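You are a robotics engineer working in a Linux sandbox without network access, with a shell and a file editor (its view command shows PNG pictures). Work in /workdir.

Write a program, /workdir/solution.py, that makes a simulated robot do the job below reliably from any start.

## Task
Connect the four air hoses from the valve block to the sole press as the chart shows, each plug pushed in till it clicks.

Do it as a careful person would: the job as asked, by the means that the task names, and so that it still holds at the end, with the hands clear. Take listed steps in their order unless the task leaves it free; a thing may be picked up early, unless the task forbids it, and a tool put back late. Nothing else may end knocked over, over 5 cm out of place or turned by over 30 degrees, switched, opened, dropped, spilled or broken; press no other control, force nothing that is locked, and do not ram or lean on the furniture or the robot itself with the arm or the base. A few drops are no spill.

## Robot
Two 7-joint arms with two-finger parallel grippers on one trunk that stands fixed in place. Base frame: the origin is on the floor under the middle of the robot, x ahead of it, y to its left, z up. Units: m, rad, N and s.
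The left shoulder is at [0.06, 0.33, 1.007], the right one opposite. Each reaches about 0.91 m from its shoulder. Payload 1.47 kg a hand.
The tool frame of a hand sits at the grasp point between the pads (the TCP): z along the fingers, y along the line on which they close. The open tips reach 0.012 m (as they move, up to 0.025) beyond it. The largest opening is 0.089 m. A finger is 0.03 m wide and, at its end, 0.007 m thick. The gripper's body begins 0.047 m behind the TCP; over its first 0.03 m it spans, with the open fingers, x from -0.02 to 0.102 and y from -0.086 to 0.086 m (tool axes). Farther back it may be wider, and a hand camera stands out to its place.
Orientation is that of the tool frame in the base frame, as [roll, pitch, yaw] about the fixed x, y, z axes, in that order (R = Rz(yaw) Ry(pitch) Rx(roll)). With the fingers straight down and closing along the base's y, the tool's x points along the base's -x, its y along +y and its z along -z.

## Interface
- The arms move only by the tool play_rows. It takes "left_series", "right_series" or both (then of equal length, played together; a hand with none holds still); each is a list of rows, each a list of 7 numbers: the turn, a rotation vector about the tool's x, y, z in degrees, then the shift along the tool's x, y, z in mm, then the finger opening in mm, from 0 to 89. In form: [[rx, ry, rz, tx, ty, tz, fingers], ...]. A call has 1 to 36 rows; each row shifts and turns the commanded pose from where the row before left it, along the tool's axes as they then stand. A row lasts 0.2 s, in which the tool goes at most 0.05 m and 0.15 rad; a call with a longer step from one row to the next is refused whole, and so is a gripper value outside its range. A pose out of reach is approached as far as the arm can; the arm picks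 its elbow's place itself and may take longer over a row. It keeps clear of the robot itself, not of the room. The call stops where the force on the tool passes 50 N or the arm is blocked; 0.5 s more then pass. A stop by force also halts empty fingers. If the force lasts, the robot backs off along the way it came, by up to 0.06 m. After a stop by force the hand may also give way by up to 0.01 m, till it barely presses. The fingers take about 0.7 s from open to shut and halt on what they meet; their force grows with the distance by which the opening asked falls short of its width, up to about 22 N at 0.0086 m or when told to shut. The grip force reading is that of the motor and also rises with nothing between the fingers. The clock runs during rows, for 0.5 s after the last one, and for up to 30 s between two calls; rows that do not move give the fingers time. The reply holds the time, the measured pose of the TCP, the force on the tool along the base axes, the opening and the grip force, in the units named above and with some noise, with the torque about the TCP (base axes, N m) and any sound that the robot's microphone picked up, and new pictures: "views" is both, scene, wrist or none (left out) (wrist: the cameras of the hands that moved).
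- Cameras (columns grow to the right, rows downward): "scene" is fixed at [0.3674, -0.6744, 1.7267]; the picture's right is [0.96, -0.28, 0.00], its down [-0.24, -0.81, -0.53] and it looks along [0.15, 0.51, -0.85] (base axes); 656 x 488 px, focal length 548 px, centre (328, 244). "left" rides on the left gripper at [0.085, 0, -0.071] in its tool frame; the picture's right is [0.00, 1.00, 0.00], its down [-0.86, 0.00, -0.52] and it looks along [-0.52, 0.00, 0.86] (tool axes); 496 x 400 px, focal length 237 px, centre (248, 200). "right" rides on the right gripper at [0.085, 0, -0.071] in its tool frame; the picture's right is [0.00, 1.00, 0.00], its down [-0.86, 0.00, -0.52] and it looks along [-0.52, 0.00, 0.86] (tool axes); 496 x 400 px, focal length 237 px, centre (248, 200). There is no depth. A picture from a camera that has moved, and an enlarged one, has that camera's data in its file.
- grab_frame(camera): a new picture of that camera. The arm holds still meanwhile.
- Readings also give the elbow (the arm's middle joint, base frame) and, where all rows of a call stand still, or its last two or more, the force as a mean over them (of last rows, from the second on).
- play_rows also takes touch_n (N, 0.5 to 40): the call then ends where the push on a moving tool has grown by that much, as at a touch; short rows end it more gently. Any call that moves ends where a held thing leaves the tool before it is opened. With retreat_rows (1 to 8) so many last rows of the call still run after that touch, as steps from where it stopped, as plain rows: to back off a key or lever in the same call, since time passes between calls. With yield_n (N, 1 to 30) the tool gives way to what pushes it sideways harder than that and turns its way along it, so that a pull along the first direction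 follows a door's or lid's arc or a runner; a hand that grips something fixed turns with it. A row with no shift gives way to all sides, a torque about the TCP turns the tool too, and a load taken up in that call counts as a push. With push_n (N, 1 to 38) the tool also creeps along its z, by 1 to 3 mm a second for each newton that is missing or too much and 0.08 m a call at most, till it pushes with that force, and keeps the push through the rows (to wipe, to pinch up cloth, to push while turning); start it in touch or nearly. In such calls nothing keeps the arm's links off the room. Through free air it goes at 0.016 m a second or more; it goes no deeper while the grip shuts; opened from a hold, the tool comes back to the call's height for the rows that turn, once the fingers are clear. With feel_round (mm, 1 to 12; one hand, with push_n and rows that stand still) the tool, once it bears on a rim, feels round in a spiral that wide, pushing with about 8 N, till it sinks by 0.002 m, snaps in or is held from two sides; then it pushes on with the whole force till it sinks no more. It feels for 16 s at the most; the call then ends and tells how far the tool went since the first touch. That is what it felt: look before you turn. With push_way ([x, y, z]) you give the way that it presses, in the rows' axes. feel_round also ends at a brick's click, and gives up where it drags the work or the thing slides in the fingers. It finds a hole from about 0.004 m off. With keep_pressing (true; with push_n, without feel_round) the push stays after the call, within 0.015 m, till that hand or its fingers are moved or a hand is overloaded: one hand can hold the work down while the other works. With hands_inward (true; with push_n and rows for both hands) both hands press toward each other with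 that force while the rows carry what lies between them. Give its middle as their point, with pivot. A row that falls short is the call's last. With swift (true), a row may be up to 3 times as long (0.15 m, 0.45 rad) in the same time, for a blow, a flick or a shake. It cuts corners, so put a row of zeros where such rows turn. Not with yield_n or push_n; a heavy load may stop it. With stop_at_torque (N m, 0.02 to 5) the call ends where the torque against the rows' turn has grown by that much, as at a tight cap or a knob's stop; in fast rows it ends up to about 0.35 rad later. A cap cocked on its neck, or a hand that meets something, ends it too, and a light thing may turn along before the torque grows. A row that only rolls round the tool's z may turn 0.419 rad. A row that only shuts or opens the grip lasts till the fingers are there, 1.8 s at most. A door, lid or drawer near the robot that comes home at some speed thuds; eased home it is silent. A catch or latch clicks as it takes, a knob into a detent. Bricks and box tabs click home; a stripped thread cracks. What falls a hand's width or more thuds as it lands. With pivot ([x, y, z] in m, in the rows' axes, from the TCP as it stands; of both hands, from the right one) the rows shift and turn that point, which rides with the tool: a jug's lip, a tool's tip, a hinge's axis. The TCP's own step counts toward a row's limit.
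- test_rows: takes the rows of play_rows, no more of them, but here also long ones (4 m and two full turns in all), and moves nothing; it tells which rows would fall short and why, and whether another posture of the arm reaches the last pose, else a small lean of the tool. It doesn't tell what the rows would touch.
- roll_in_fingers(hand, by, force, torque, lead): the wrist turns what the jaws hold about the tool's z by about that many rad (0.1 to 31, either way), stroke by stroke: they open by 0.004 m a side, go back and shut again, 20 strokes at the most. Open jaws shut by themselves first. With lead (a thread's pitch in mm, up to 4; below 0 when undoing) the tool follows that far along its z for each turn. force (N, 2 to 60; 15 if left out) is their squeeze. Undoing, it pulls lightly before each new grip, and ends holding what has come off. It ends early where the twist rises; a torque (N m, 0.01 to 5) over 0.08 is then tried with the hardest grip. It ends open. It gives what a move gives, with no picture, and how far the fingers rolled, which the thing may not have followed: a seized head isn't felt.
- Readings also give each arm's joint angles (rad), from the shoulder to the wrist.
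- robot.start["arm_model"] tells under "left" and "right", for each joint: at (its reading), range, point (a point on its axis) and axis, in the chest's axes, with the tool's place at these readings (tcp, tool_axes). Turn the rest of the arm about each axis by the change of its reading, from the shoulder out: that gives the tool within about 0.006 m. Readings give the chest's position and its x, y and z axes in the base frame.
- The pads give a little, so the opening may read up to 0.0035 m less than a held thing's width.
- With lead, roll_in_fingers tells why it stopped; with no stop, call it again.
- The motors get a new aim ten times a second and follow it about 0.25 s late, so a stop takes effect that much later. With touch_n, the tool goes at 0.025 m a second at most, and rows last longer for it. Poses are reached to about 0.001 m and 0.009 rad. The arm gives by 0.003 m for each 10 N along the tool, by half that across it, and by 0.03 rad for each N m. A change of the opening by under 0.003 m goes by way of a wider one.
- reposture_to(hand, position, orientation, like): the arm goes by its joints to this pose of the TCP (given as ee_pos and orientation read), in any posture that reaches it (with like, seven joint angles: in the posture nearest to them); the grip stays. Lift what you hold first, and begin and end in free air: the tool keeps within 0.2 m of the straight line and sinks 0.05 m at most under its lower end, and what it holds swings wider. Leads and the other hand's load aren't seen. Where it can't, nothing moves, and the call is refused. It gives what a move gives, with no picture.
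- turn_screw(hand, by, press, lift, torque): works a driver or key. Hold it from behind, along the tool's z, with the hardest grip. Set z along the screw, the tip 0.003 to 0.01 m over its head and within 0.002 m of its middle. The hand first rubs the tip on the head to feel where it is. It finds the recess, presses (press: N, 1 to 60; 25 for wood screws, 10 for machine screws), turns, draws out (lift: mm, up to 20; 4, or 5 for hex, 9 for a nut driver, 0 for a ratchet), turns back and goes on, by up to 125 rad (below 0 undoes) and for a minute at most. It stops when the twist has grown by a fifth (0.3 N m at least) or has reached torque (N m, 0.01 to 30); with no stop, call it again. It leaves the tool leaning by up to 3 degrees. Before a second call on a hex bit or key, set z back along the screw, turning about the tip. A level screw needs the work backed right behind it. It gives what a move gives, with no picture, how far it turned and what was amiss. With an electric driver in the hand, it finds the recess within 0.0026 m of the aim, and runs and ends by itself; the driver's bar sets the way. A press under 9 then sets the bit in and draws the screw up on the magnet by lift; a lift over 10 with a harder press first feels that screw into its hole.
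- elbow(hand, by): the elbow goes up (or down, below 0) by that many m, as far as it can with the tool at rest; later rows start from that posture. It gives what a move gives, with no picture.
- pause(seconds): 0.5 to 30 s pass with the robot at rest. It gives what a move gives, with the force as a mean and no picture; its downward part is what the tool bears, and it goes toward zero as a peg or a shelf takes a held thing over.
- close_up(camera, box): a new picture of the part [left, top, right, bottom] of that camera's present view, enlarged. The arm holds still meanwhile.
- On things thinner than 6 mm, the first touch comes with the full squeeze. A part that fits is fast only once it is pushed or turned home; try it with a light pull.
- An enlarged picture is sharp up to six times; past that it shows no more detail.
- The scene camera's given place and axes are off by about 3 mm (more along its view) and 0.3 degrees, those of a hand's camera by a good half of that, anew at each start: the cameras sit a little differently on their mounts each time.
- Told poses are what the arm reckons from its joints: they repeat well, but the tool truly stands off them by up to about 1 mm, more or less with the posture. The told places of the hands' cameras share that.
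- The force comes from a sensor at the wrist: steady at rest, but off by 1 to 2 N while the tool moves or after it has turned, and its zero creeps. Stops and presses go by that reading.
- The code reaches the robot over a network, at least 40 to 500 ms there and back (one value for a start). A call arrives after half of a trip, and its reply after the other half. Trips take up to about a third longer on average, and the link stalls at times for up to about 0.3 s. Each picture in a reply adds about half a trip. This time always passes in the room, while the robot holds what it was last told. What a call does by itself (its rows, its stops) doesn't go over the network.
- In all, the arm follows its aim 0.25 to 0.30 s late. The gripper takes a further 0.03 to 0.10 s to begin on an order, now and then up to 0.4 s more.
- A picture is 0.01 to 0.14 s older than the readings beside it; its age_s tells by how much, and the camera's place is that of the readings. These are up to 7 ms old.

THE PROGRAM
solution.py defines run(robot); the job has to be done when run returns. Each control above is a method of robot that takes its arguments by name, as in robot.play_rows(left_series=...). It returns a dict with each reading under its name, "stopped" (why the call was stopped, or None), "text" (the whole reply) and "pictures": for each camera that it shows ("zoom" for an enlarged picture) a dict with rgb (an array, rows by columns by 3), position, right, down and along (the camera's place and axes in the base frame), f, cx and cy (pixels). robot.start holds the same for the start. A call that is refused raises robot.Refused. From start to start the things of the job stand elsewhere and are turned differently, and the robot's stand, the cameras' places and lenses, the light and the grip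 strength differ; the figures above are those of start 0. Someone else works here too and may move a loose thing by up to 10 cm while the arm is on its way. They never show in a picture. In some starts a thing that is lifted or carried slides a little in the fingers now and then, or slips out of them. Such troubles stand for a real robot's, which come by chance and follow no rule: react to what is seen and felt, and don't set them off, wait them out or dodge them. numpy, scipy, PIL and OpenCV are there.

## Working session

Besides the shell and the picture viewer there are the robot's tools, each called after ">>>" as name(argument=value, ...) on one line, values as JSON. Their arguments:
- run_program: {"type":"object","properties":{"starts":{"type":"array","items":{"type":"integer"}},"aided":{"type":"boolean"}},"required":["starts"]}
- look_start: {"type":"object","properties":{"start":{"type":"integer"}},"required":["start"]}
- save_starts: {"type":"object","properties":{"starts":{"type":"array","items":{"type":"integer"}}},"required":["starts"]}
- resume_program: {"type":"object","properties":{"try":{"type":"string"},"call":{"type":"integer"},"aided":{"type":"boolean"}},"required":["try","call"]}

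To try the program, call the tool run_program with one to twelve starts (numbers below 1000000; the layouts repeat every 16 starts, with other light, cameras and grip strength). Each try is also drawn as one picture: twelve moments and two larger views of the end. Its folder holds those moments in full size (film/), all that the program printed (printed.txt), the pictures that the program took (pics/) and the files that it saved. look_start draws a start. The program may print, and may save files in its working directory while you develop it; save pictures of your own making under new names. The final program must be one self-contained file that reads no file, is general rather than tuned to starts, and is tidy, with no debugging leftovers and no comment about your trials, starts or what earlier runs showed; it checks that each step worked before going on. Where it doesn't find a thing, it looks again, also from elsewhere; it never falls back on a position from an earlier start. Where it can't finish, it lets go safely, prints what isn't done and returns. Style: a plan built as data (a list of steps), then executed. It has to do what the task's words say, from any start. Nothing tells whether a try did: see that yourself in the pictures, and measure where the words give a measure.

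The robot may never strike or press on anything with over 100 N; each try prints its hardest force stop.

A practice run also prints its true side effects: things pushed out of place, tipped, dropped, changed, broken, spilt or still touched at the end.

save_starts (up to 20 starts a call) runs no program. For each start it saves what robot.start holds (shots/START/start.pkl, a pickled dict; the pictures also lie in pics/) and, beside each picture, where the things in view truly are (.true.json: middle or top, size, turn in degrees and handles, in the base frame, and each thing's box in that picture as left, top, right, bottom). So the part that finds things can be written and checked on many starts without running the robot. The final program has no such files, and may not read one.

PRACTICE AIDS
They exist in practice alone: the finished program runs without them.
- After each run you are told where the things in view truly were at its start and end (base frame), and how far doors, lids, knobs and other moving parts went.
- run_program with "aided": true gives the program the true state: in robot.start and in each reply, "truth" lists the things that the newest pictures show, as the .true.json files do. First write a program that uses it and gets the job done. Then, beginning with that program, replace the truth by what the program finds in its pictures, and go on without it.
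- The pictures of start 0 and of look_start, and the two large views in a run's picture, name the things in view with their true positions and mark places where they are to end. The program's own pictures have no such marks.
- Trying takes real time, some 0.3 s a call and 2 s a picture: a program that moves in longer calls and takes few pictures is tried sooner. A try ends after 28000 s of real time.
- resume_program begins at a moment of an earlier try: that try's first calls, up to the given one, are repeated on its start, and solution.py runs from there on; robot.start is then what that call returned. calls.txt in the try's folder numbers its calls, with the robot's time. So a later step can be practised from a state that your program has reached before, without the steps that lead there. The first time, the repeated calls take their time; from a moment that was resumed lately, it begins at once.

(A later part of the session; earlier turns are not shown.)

```bash
cd /workdir && sed -n 1,60p solution.py; sed -n 640,680p solution.py; sed -n 1376,1406p solution.py; sed -n 1590,1790p solution.py
```

```text
"""Connect the four air hoses between the valve block and the sole press as the chart shows.

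The plugs lie flat and the sockets point up. A hand therefore takes a plug leaning back over the
hose, swings it upright, lines the pin up with the socket by its own camera and pushes until the
latch is heard. Lengths are in metres, angles in radians and forces in newtons.
"""
import contextlib
import itertools
from collections import defaultdict, namedtuple

import cv2
import numpy as np
from scipy.optimize import least_squares
from scipy.sparse.csgraph import dijkstra
from scipy.spatial import KDTree
from scipy.spatial.transform import Rotation

HANDS = ("left", "right")
COLOURS = ("green", "red", "blue", "yellow")
AHEAD, LEFT, UP = np.eye(3)
BENCH_GUESS = 0.74          # a standard bench; its real height is measured

# A plug, along its own z from the middle of the coloured hexagon toward the pin.
BODY, COLLAR, TIP, BOOT = 0.0115, 0.0185, 0.0285, -0.0195
FLAT, CORNER, PIN = 0.007, 0.00808, 0.0027      # radii
HOSE_RADIUS = 0.0023
SOCKET_RADIUS, RING_RADIUS, FOOT_RADIUS, SOCKET_HEIGHT = 0.0089, 0.004, 0.0095, 0.02

# The two fixtures in their own axes (x away from the worker, z up from the bench): the top of
# each socket, and their solid parts as boxes (x from, x to, y from, y to, height). The press's
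# last two boxes keep the hands away from what stands behind it.
VALVE_BLOCK = dict(
    name="valve block",
    ports={"1": (0, 0.075, 0.056), "2": (0, 0.025, 0.056),
           "3": (0, -0.025, 0.056), "4": (0, -0.075, 0.056)},
    boxes=[(-0.037, 0.019, -0.105, 0.105, 0.036), (0.019, 0.054, -0.09, 0.09, 0.033),
           (-0.02, 0.002, -0.125, 0.125, 0.006)])
SOLE_PRESS = dict(
    name="sole press",
    ports={"INNER": (0.09, 0, 0.072), "OUTER": (-0.09, 0, 0.072),
           "HEEL": (0, 0.173, 0.072), "TOE": (0.004, -0.143, 0.072)},
    boxes=[(-0.117, 0.134, -0.171, 0.2, 0.012), (-0.055, 0.055, -0.103, 0.133, 0.028),
           (0.05, 0.11, -0.019, 0.019, 0.05), (-0.11, -0.05, -0.019, 0.019, 0.05),
           (-0.019, 0.019, 0.133, 0.193, 0.05), (-0.019, 0.019, -0.162, -0.103, 0.05),
           (0.09, 0.175, -0.13, -0.083, 0.365), (0.175, 0.6, -0.2, 0.2, 0.3),
           (0.125, 0.6, 0.2, 0.8, 0.3)])

# The hand in tool axes.
FINGER_HALF, FINGER_END, FINGER_THICK = 0.015, 0.0248, 0.0075
WIDE_OPEN = 0.089
CAMERA_PLACE = np.array([0.085, 0, -0.071])
CAMERA_AXES = np.array([[0, 1, 0], [-0.8563, 0, -0.5165], [-0.5165, 0, 0.8563]]).T
FINGER_SLANT = 0.64                                     # of an open finger's back in the picture
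OPEN_TIPS_SPAN = 0.104                                  # between their outer corners
OPEN_TIPS_MIDDLE = np.array([0, 0.0184, 0.1057])        # in camera axes

Pose = namedtuple("Pose", "place axes")


class Setback(Exception):
    return best


def collar_gap(view, colour, socket):
    """How far the collar of a plug in a socket stands over it; not a number if none can be made out."""
    upright = axes_from(-UP, view.eye - socket)
    cover, best, most = other_hoses(view, colour), np.nan, 0.62
    for gap, roll in itertools.product((0, 0.004, 0.008), (0, 0.35, -0.35)):
        start = Pose(socket + (COLLAR + gap) * UP, upright @ turn(roll * UP))
        plug, support = fit_shape([view], colour, plug_outline, start, (1e-5, 0.001, 0.003, 0.03, 0.003, 0.2),
                                  (0.003, 0.0015, 0.0008), cover)
        if support > most:
            best, most = placed(plug, COLLAR * UP)[2] - socket[2], support
    return best


def foot_rise(view, socket):
    """How much higher than expected a socket's foot shows; not a number if it is hidden."""
    rises = np.linspace(-0.005, 0.005, 101)
    rim = [FOOT_RADIUS * toward(heading(view.eye - socket) + angle) for angle in np.linspace(-0.8, 0.8, 15)]
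    grid = socket + np.array(rim)[:, None] + (rises[:, None] - SOCKET_HEIGHT) * UP
    saturation = view.read(view.hsv[..., 1], grid)
    steps = saturation[:, 10:] - saturation[:, :-10]
    hidden = view.read(other_hoses(view, "yellow"), grid).any(1) | (saturation[:, 0] > 0.4)
    clear = (steps.max(1) > 0.25) & ~hidden
    return np.median(rises[5:-5][steps.argmax(1)][clear]) if clear.sum() > 4 else np.nan


def bare_share(view, socket):
    """How much of the background shows where a plug in this socket would stand."""
    body = np.array([[(0, y, z) for z in np.linspace(0.013, 0.025, 12)] for y in (-0.004, 0, 0.004)])
    return 1 - view.read(view.cover(COLOURS + ("brass",), 3), socket + body).mean()


# ---------------------------------------------------------------- the arms

MOST_ROWS = 36
TIGHT_ELBOW = 2.8                   # folded further, the arm comes near its own base
WRIST, EASY_REACH = 0.25, 0.685     # the wrist lies so far behind the TCP, and at most so far from the shoulder


        return None

    def inspect(self):
        """Look at the plugs that are in until each is seen to be home. One that is gone is struck
        off the record; one that stands off its socket, or can't be made out, is noted as proud."""
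        plugged = self.bench.plugged
        self.proud = dict.fromkeys(plugged, PIN_LENGTH / 2)
        for fixture, pose in self.bench.fixtures:
            sockets = {name: self.bench.ports[name] for name in fixture["ports"] if name in plugged}
            gaps, bare = {name: [] for name in sockets}, {name: [] for name in sockets}
            for eye in ((-0.33, 0, 0.35), (-0.31, 0.1, 0.35), (-0.25, -0.1, 0.39), (-0.27, 0, 0.37),
                        (-0.22, -0.2, 0.37), (-0.22, 0.2, 0.37)):
                home = all(known_median(gaps[name]) < self.play[name] for name in sockets)
                arm = not home and self.camera_at(pose.place + eye, pose.place + 0.08 * UP)
                views = {name: arm.look(socket + 0.01 * UP, 0.11) for name, socket in sockets.items() if arm}
                feet = [foot_rise(view, sockets[name]) for name, view in views.items()]
                for (name, view), foot in zip(views.items(), np.nan_to_num(feet, nan=known_median(feet + [0]))):
                    gaps[name].append(collar_gap(view, plugged[name], sockets[name] + foot * UP))
                    bare[name].append(bare_share(view, sockets[name]))
            for name in sockets:
                gap = known_median(gaps[name])
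                if np.isnan(gap) and known_median(bare[name]) > 0.2:
                    del plugged[name], self.proud[name]
                elif gap < self.play[name]:
                    del self.proud[name]
                elif gap < self.proud[name]:
                    self.proud[name] = gap

    # The plan.

    def plan(self, rows):

    # Plugging it in.

    def line_up(self, arm, step, held, side, entry):
        """Bring the pin just over the socket, going down so far beside it as entry says.

        Returns the socket's place and the plug's pose in the hand.
        """
        port, views = Pose(self.bench.ports[step.port], np.eye(3)), []
        socket = port.place
        for gap, span in ((HOVER - PIN_LENGTH, 0.15), (0.007, 0.105)):
            poses = [seat_for(socket + (gap + PIN_LENGTH) * UP, held, side)]
            beside = shifted(poses[0], entry * toward(side))
            if views and entry and self.bench.can_seat(shifted(beside, -0.005 * UP), held):
                poses = [shifted(poses[0], 0.09 * UP), shifted(beside, 0.09 * UP), beside] + poses
            self.carry(arm, step.colour, poses)
            views.append(arm.look(socket + (gap / 2 + 0.012) * UP, span))
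            held = self.measure_held(arm, step.colour, held, views[-1])
            if not self.bench.can_seat(seat_for(port.place, held, side), held):
                raise Setback(f"the {step.colour} plug sits badly in the fingers")
            seen, support = fit_shape(views, "brass", socket_outline, port, (0.0006,) * 3 + (1e-4,) * 3,
                                      (0.003, 0.002, 0.0012, 0.0007))
            if support > 0.35 and length(seen.place - port.place) < 0.005:
                socket = seen.place
        return socket, held

    def push(self, arm, seat, hardest=HARDEST_PUSH):
        """Push the plug down to its stop, giving way to side forces; tells whether it clicked."""
        arm.move(arm.aim, still=2)
        free, inward = arm.force, toward(heading(arm.shoulder - seat.place))
        by = -(0.005 if arm.pose.place[2] - seat.place[2] > PIN_LENGTH else 0.003) * UP
        for _ in range(20):
            arm.move(shifted(arm.aim, by), step=0.003, still=2)
            load, short = arm.force - free, arm.pose.place[2] - seat.place[2]
            most, feed = (RIM_PUSH, 0.0015) if short > ON_RIM else (hardest, 0.0022)
            if not arm.holding or short < -0.002 or load[2] > (HOME_PUSH if "snap" in arm.heard else most):
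                break
            by = np.r_[np.clip(0.00035 * load[:2], -0.001, 0.001), -feed] + 0.27 * feed * inward * (load[2] > 1.5)
        for _ in range(5):
            load = arm.force - free
            if length(load) > 2.5:
                by = load * (0.0003, 0.0003, 0.0007) - 0.0002 * load[2] * inward
                arm.move(shifted(arm.aim, by), step=0.004, still=2)
        return "snap" in arm.heard

    def push_home(self, arm, colour, socket, held, side):
        """Push a lined-up plug in, with a new grip where it stops half way; tells how it ended."""
        for regrips in range(3):
            if self.push(arm, seat_for(socket, held, side)):
                return "home"
            before, held = held, self.measure_held(arm, colour, held, arm.look(socket + 0.015 * UP, 0.1))
            plug = compose(arm.pose, held)
            gap = placed(plug, COLLAR * UP) - socket
            if gap[2] > ON_RIM or length(gap[:2]) > 0.004 or plug.axes[2, 2] > -0.97:
                return "missed"
            if regrips == 2 or regrips and length(held.place - before.place) < 0.002:
                return "jammed"
            arm.grip(GRIP_OPENING)
            socket, held = socket + gap * (1, 1, 0), held_at(np.arccos(held.axes[2, 2]), DEEP_GRIP)
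            arm.settle(seat_for(socket + gap[2] * UP, held, side))
            arm.grip(0)

    def insert(self, arm, step, held, side):
        """After a miss the aim is nudged. A jam is taken for a hose under the plug's collar, so the
        plug then comes in from the side."""
        misses, entries = 0, itertools.cycle(ENTRIES)
        for count in range(len(NUDGES)):
            socket, held = self.line_up(arm, step, held, side, next(entries) if count > min(misses, 2) else 0)
            socket = socket + turn(side * UP) @ np.r_[NUDGES[misses], 0]
            arm.settle(seat_for(socket + (PIN_LENGTH + 0.002) * UP, held, side))
            outcome = self.push_home(arm, step.colour, socket, held, side)
            if outcome == "home":
                return
            misses += outcome == "missed"
            arm.move(shifted(arm.aim, 0.02 * UP), step=0.004)
        raise Setback(f"the {step.colour} plug didn't click into {step.port}")

    def plug_in(self, step, plug, tail):
        """Take a plug to its port and push it home; tells whether a hand could get at it."""
        route = plug.room > FINGER_ROOM and self.set_out(self.bench.best_routes(self.arms, plug, step.port, tail))
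        if not route:
            return False
        arm, others = route.arm, [other for other in self.last_seen[step.colour] if other is not plug]
        plug = self.approach(step.colour, plug, route, SIDE_SHIFTS)
        if plug.room < FINGER_ROOM - 0.002:
            raise Setback(f"another hose lies against the {step.colour} plug")
        lies_flat = abs(plug.axes[2, 2]) < 0.1
        self.pinch(arm, self.grasp(step.colour, plug, route, SIDE_SHIFTS), 0.006 if lies_flat else 0.003)
        if not arm.holding:
            raise Setback(f"the fingers have no good hold of the {step.colour} plug")
        held = compose(inverse(arm.pose), plug)
        way_back = [shifted(arm.aim, 0.001 * UP)]
        try:
            held = self.measure_held(arm, step.colour, held, arm.look(placed(arm.pose, held.place), 0.09))
            carries = self.bench.carries(arm.aim, held, step.port, tail)
            routes = self.bench.routes(arm, [arm.joints], route.lean, carries)
            route = next((route for route in routes if arm.reaches(route.poses)), None)
            if route is None:
                raise Setback(f"the {arm.name} hand can't bring the {step.colour} plug to {step.port}")
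            way_back = route.poses[::-1]
            self.carry(arm, step.colour, route.poses)
            self.insert(arm, step, held, route.side)
        except Exception:
            self.lay_down(arm, way_back)
            raise
        self.bench.plugged[step.port], self.last_seen[step.colour] = step.colour, others
        return True

    def press_again(self, step):
        """Push a plug back home that its hose has drawn a little way out; one that is far out goes in anew."""
        self.play[step.port] = PROUD
        route = self.set_out(self.bench.returns(self.arms, step.port, self.bench.ports[step.mate]))
        if not route:
            raise Setback(f"no hand can get at the plug in {step.port}")
        arm, seat, gap = route.arm, route.poses[-1], self.proud[step.port]
        grasp, arm.opening = shifted(seat, gap * UP), GRIP_OPENING
        if arm.move(backed_off(grasp), grasp, touch=SNAG):
            raise Setback(f"something is in the way of the {arm.name} hand")
        arm.settle(grasp)
        upright = compose(grasp, held_at(route.lean, DEEP_GRIP))
        plug = gap > PROUD and fit_plug(arm.look(upright.place, 0.1), step.colour, upright)
        seen = plug and lies_alike(plug, upright, 0.015)
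        if seen:
            gap = placed(plug, COLLAR * UP)[2] - self.bench.ports[step.port][2]
            grasp = shifted(grasp, plug.place - upright.place)
            arm.settle(grasp)
        arm.grip(0)
        if not arm.holding:
            del self.bench.plugged[step.port]
        elif seen and gap > DRAWN_OUT:
            self.insert_anew(arm, step, in_pads(compose(inverse(grasp), plug)), route.side)
        else:
            self.push(arm, shifted(grasp, -gap * UP), HARDEST_PUSH if gap > PROUD else HOME_PUSH)

    def insert_anew(self, arm, step, held, side):
        """Lift a plug that has worked loose off its socket, and push it in till it clicks."""
        if arm.move(shifted(arm.aim, 0.02 * UP), step=0.002, touch=HARDEST_PUSH) or not arm.holding:
            raise Setback(f"the plug in {step.port} can't be lifted")
        del self.bench.plugged[step.port]
        self.insert(arm, step, held, side)
        self.bench.plugged[step.port] = step.colour

    # Carrying the plan out.

    def connect(self, step, closely):
        """Plug one end of a hose in, or else move it to where that can be done. Of the ways to do
        so, that comes first which was tried least on the plug as it lies."""
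        plug, tail = self.ends_for(step, self.find_plugs(step.colour, closely))
        if not closely:
            return plug and self.plug_in(step, plug, tail)
        actions = [self.plug_in, self.tow, self.lay_aside, self.lift_by_neck, self.draw_out, self.rake]
        lay = plug or Pose(self.bench.ports[step.port], np.eye(3))
        tried = [action for action, before in self.tried[step.colour] if lies_alike(lay, before, 0.012)]
        for action in sorted(actions if plug else [self.draw_out, self.tow], key=tried.count):
            self.tried[step.colour].append((action, lay))
            if action(step, plug, tail):
                return True
        raise Setback(f"no hand can get at the loose end of the {step.colour} hose")

    def attempt(self, action, *details):
        """Do an action and clear the hands; whatever goes wrong is reported instead of ending the job."""
        for arm in self.arms:
            arm.heard = ""
        for deed in (lambda: action(*details), lambda: self.park(*self.arms)):
            try:
                deed()
            except Exception as trouble:
                print(f"Setback: {trouble}.")

    def execute(self, steps):
        """Work through the steps, going back to any whose plug has come loose; returns those left undone."""
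        tries, undone = dict.fromkeys(steps, 0), steps
        for limit in TRIES:
            for step in [step for step in undone if step.port in self.proud]:
                self.attempt(self.press_again, step)
            while due := [step for step in steps if step.port not in self.bench.plugged and tries[step] < limit]:
                ends = [step for step in due if step.colour == due[0].colour]
                if len(ends) == 2:
                    self.attempt(self.find_plugs, due[0].colour)
                step = min(ends, key=self.precedence)
                self.attempt(self.connect, step, tries[step] > 0)
                tries[step] += 1
                self.play.clear()
                if any("pop" in arm.heard for arm in self.arms):
                    self.attempt(self.inspect)
            self.attempt(self.inspect)
            undone = [step for step in steps if step.port not in self.bench.plugged or step.port in self.proud]
            if not undone:
                break
        return undone


def run(robot):
    job = Job(robot)
    try:
        steps = job.plan(job.survey())
    except (Setback, robot.Refused) as trouble:
        print(f"No hose is connected: {trouble}.")
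        return
    undone = [f"{step.colour} to {step.port}" for step in job.execute(steps)]
    print(f"Not done: {', '.join(undone)}." if undone else "All four hoses are connected.")
```

```bash
cd /workdir && grep -n "def pics" -A8 dev/t_vis.py; python - <<'E'
import cv2,glob,numpy as np,os
fs=sorted(glob.glob('runs/075_start7033/pics/*_zoom.png'))[-24:]
ims=[]
for f in fs:
    im=(255*(cv2.imread(f)/255.)**.8).astype(np.uint8); im=cv2.resize(im,(400,322))
    t=os.path.basename(f)[:3]; cv2.putText(im,t,(4,22),0,.8,(0,0,0),4);cv2.putText(im,t,(4,22),0,.8,(0,255,255),2); ims.append(im)
m=np.vstack([np.hstack(ims[i:i+4]) for i in range(0,24,4)])
cv2.imwrite('/tmp/m.png',m)
E
```

```text
11:def pics(run):
12-    import os
13-    run=run if os.path.isdir(run) else glob.glob('/workdir/runs/%s*'%run)[0]
14-    fs=[f for f in sorted(glob.glob(run+'/pics/*.png'),key=lambda f:int(os.path.basename(f).split('_')[0])) if not os.path.basename(f).startswith('000')]
15-    ns=[int(l.split()[0]) for l in open(run+'/calls.txt') if 'grab_frame' in l or 'close_up' in l]
16-    if '/015_' in run:
17-        for r in [int(l.split()[0][1:]) for l in open(run+'/printed.txt') if 'REFUSED' in l]: ns=[n+(n>=r) for n in ns]
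18-    if len(fs)<len(ns):
19-        first=int(open(run+'/calls.txt').read().split('\n')[-2].split()[0])-int([l for l in open(run+'/trace.txt') if l.startswith('calls')][0].split()[1])
```

View /tmp/m.png

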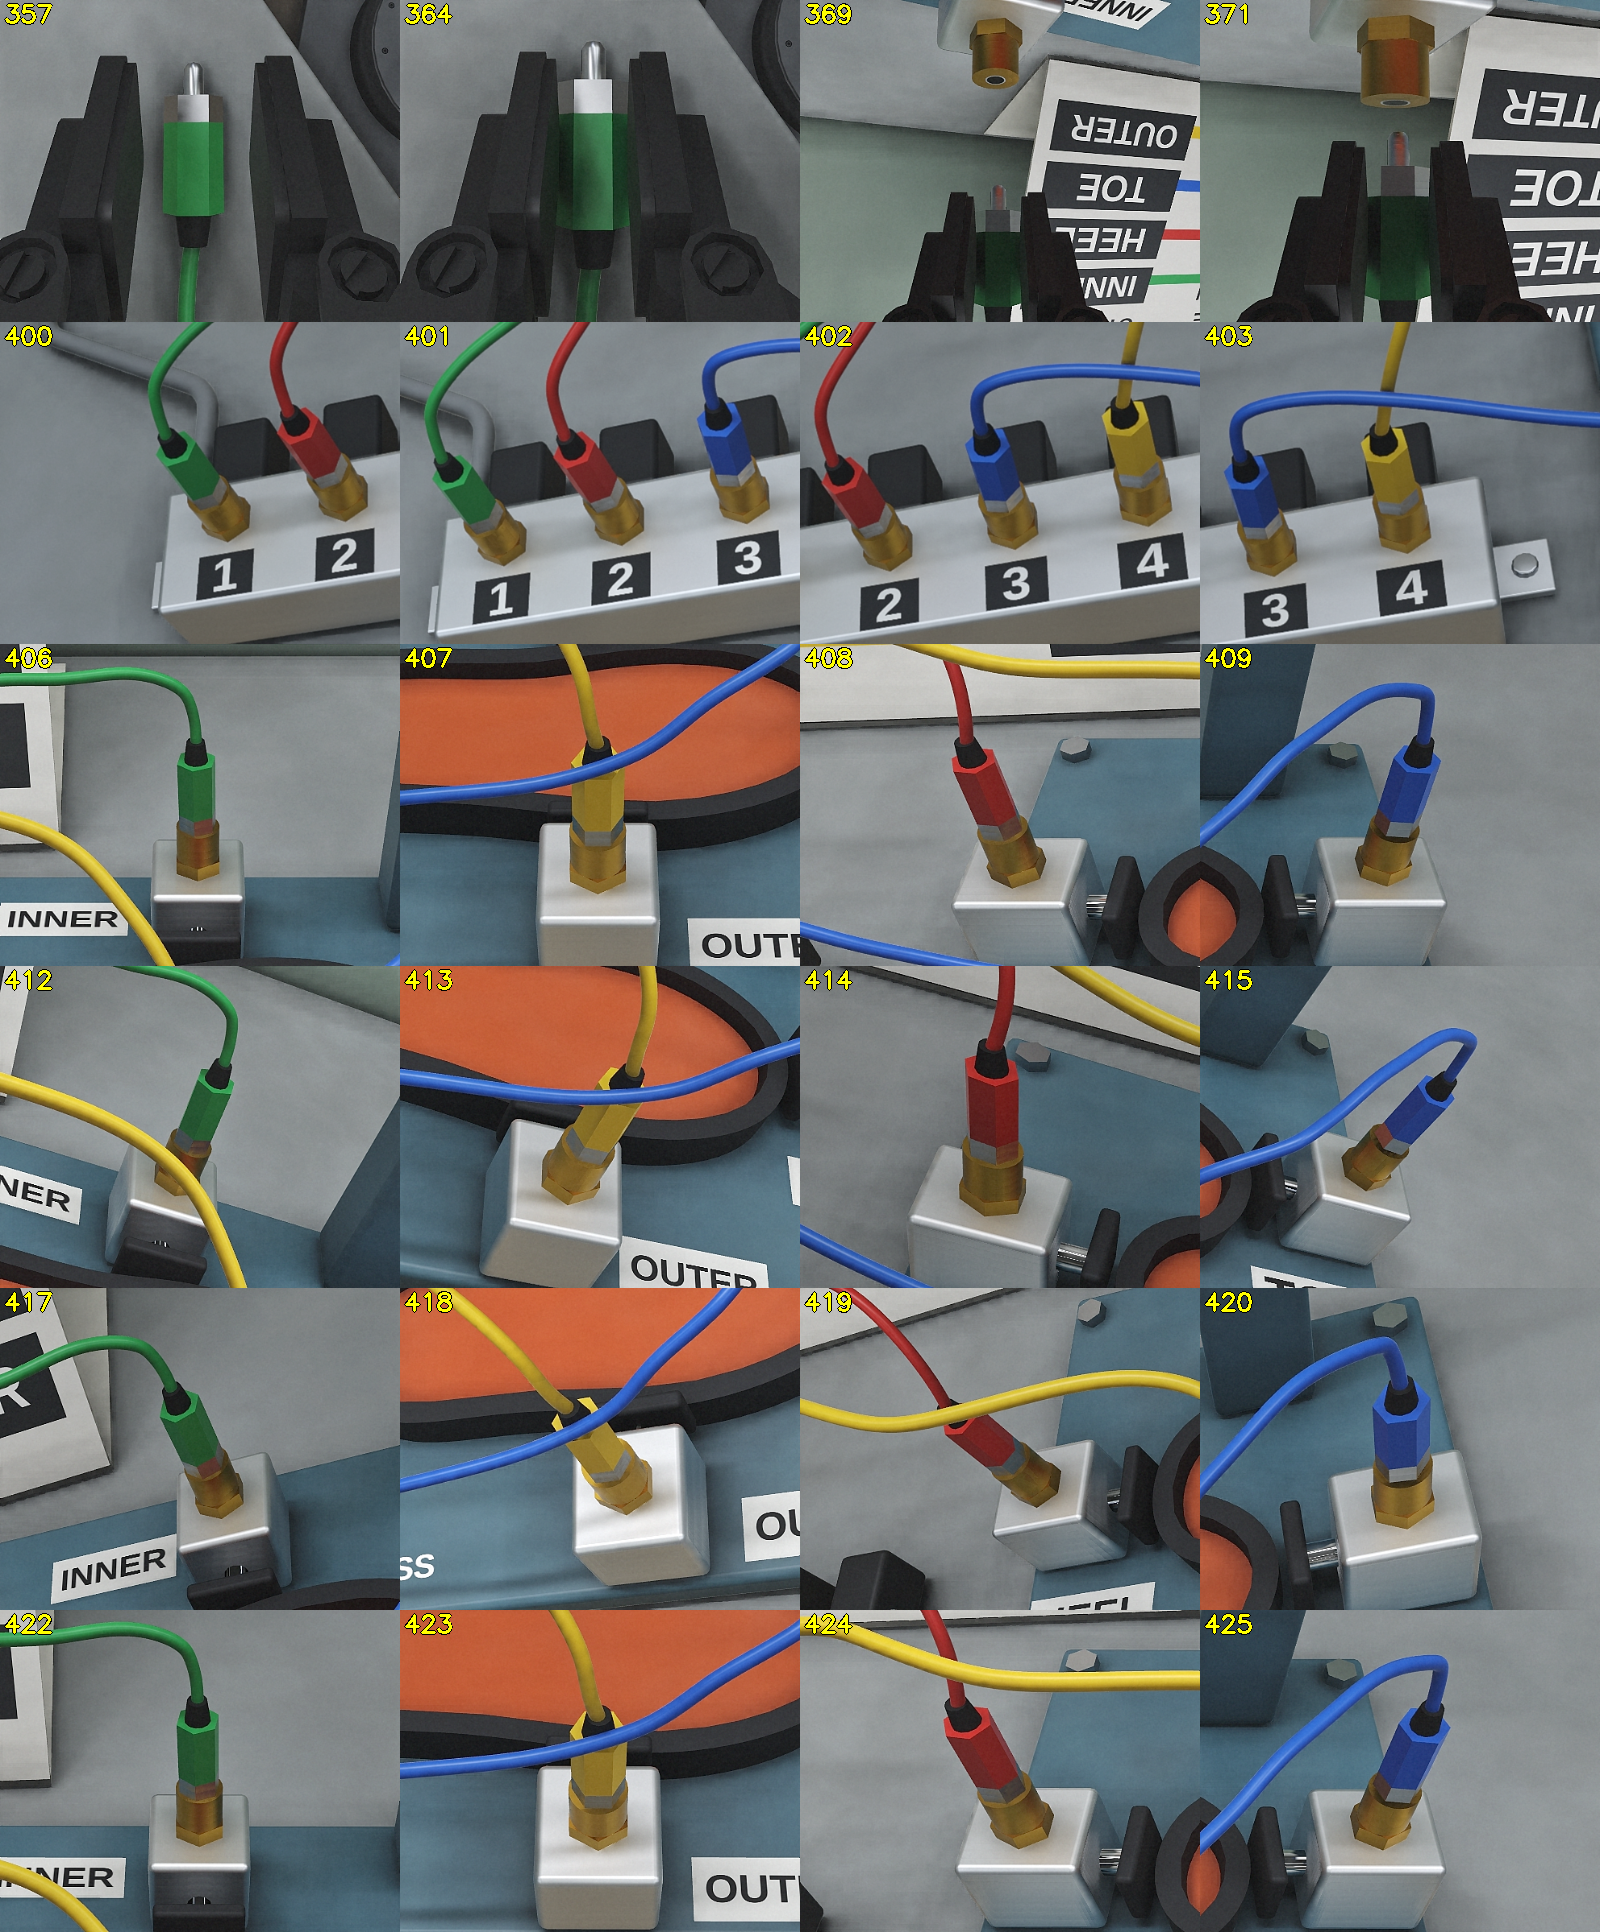

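```bash
cd /workdir && for d in runs/075_start*; do echo "== $d $(md5sum < $d/solution.py | cut -c1-8) $(tail -1 $d/calls.txt)"; cat $d/printed.txt; done
```

```text
== runs/075_start7032 3831dc5b 380 734.5 s reposture_to
All four hoses are connected.
== runs/075_start7033 3831dc5b 376 790.6 s reposture_to
All four hoses are connected.
== runs/075_start7034 3831dc5b 459 841.0 s reposture_to
Setback: the right fingers shut on nothing.
All four hoses are connected.
== runs/075_start7035 3831dc5b 418 763.3 s reposture_to
All four hoses are connected.
== runs/075_start7036 3831dc5b 571 1104.5 s reposture_to
All four hoses are connected.
== runs/075_start7037 3831dc5b 636 1355.5 s reposture_to
Setback: the right fingers shut on nothing.
Setback: something is in the way of the left hand.
Setback: something is in the way of the left hand.
All four hoses are connected.
== runs/075_start7038 3831dc5b 567 1000.3 s reposture_to
Setback: the right fingers shut on nothing.
All four hoses are connected.
== runs/075_start7039 3831dc5b 417 814.0 s reposture_to
Setback: another hose lies against the yellow plug.
Setback: another hose lies against the yellow plug.
All four hoses are connected.
== runs/075_start7040 3831dc5b 394 835.8 s reposture_to
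All four hoses are connected.
== runs/075_start7041 3831dc5b 357 671.9 s reposture_to
All four hoses are connected.
== runs/075_start7042 3831dc5b 548 1079.7 s reposture_to
Setback: the green hose is caught.
All four hoses are connected.
== runs/075_start7043 3831dc5b 509 984.5 s reposture_to
Setback: there is no room for the hand at the green plug.
Setback: there is no room for the hand at the green plug.
All four hoses are connected.
```

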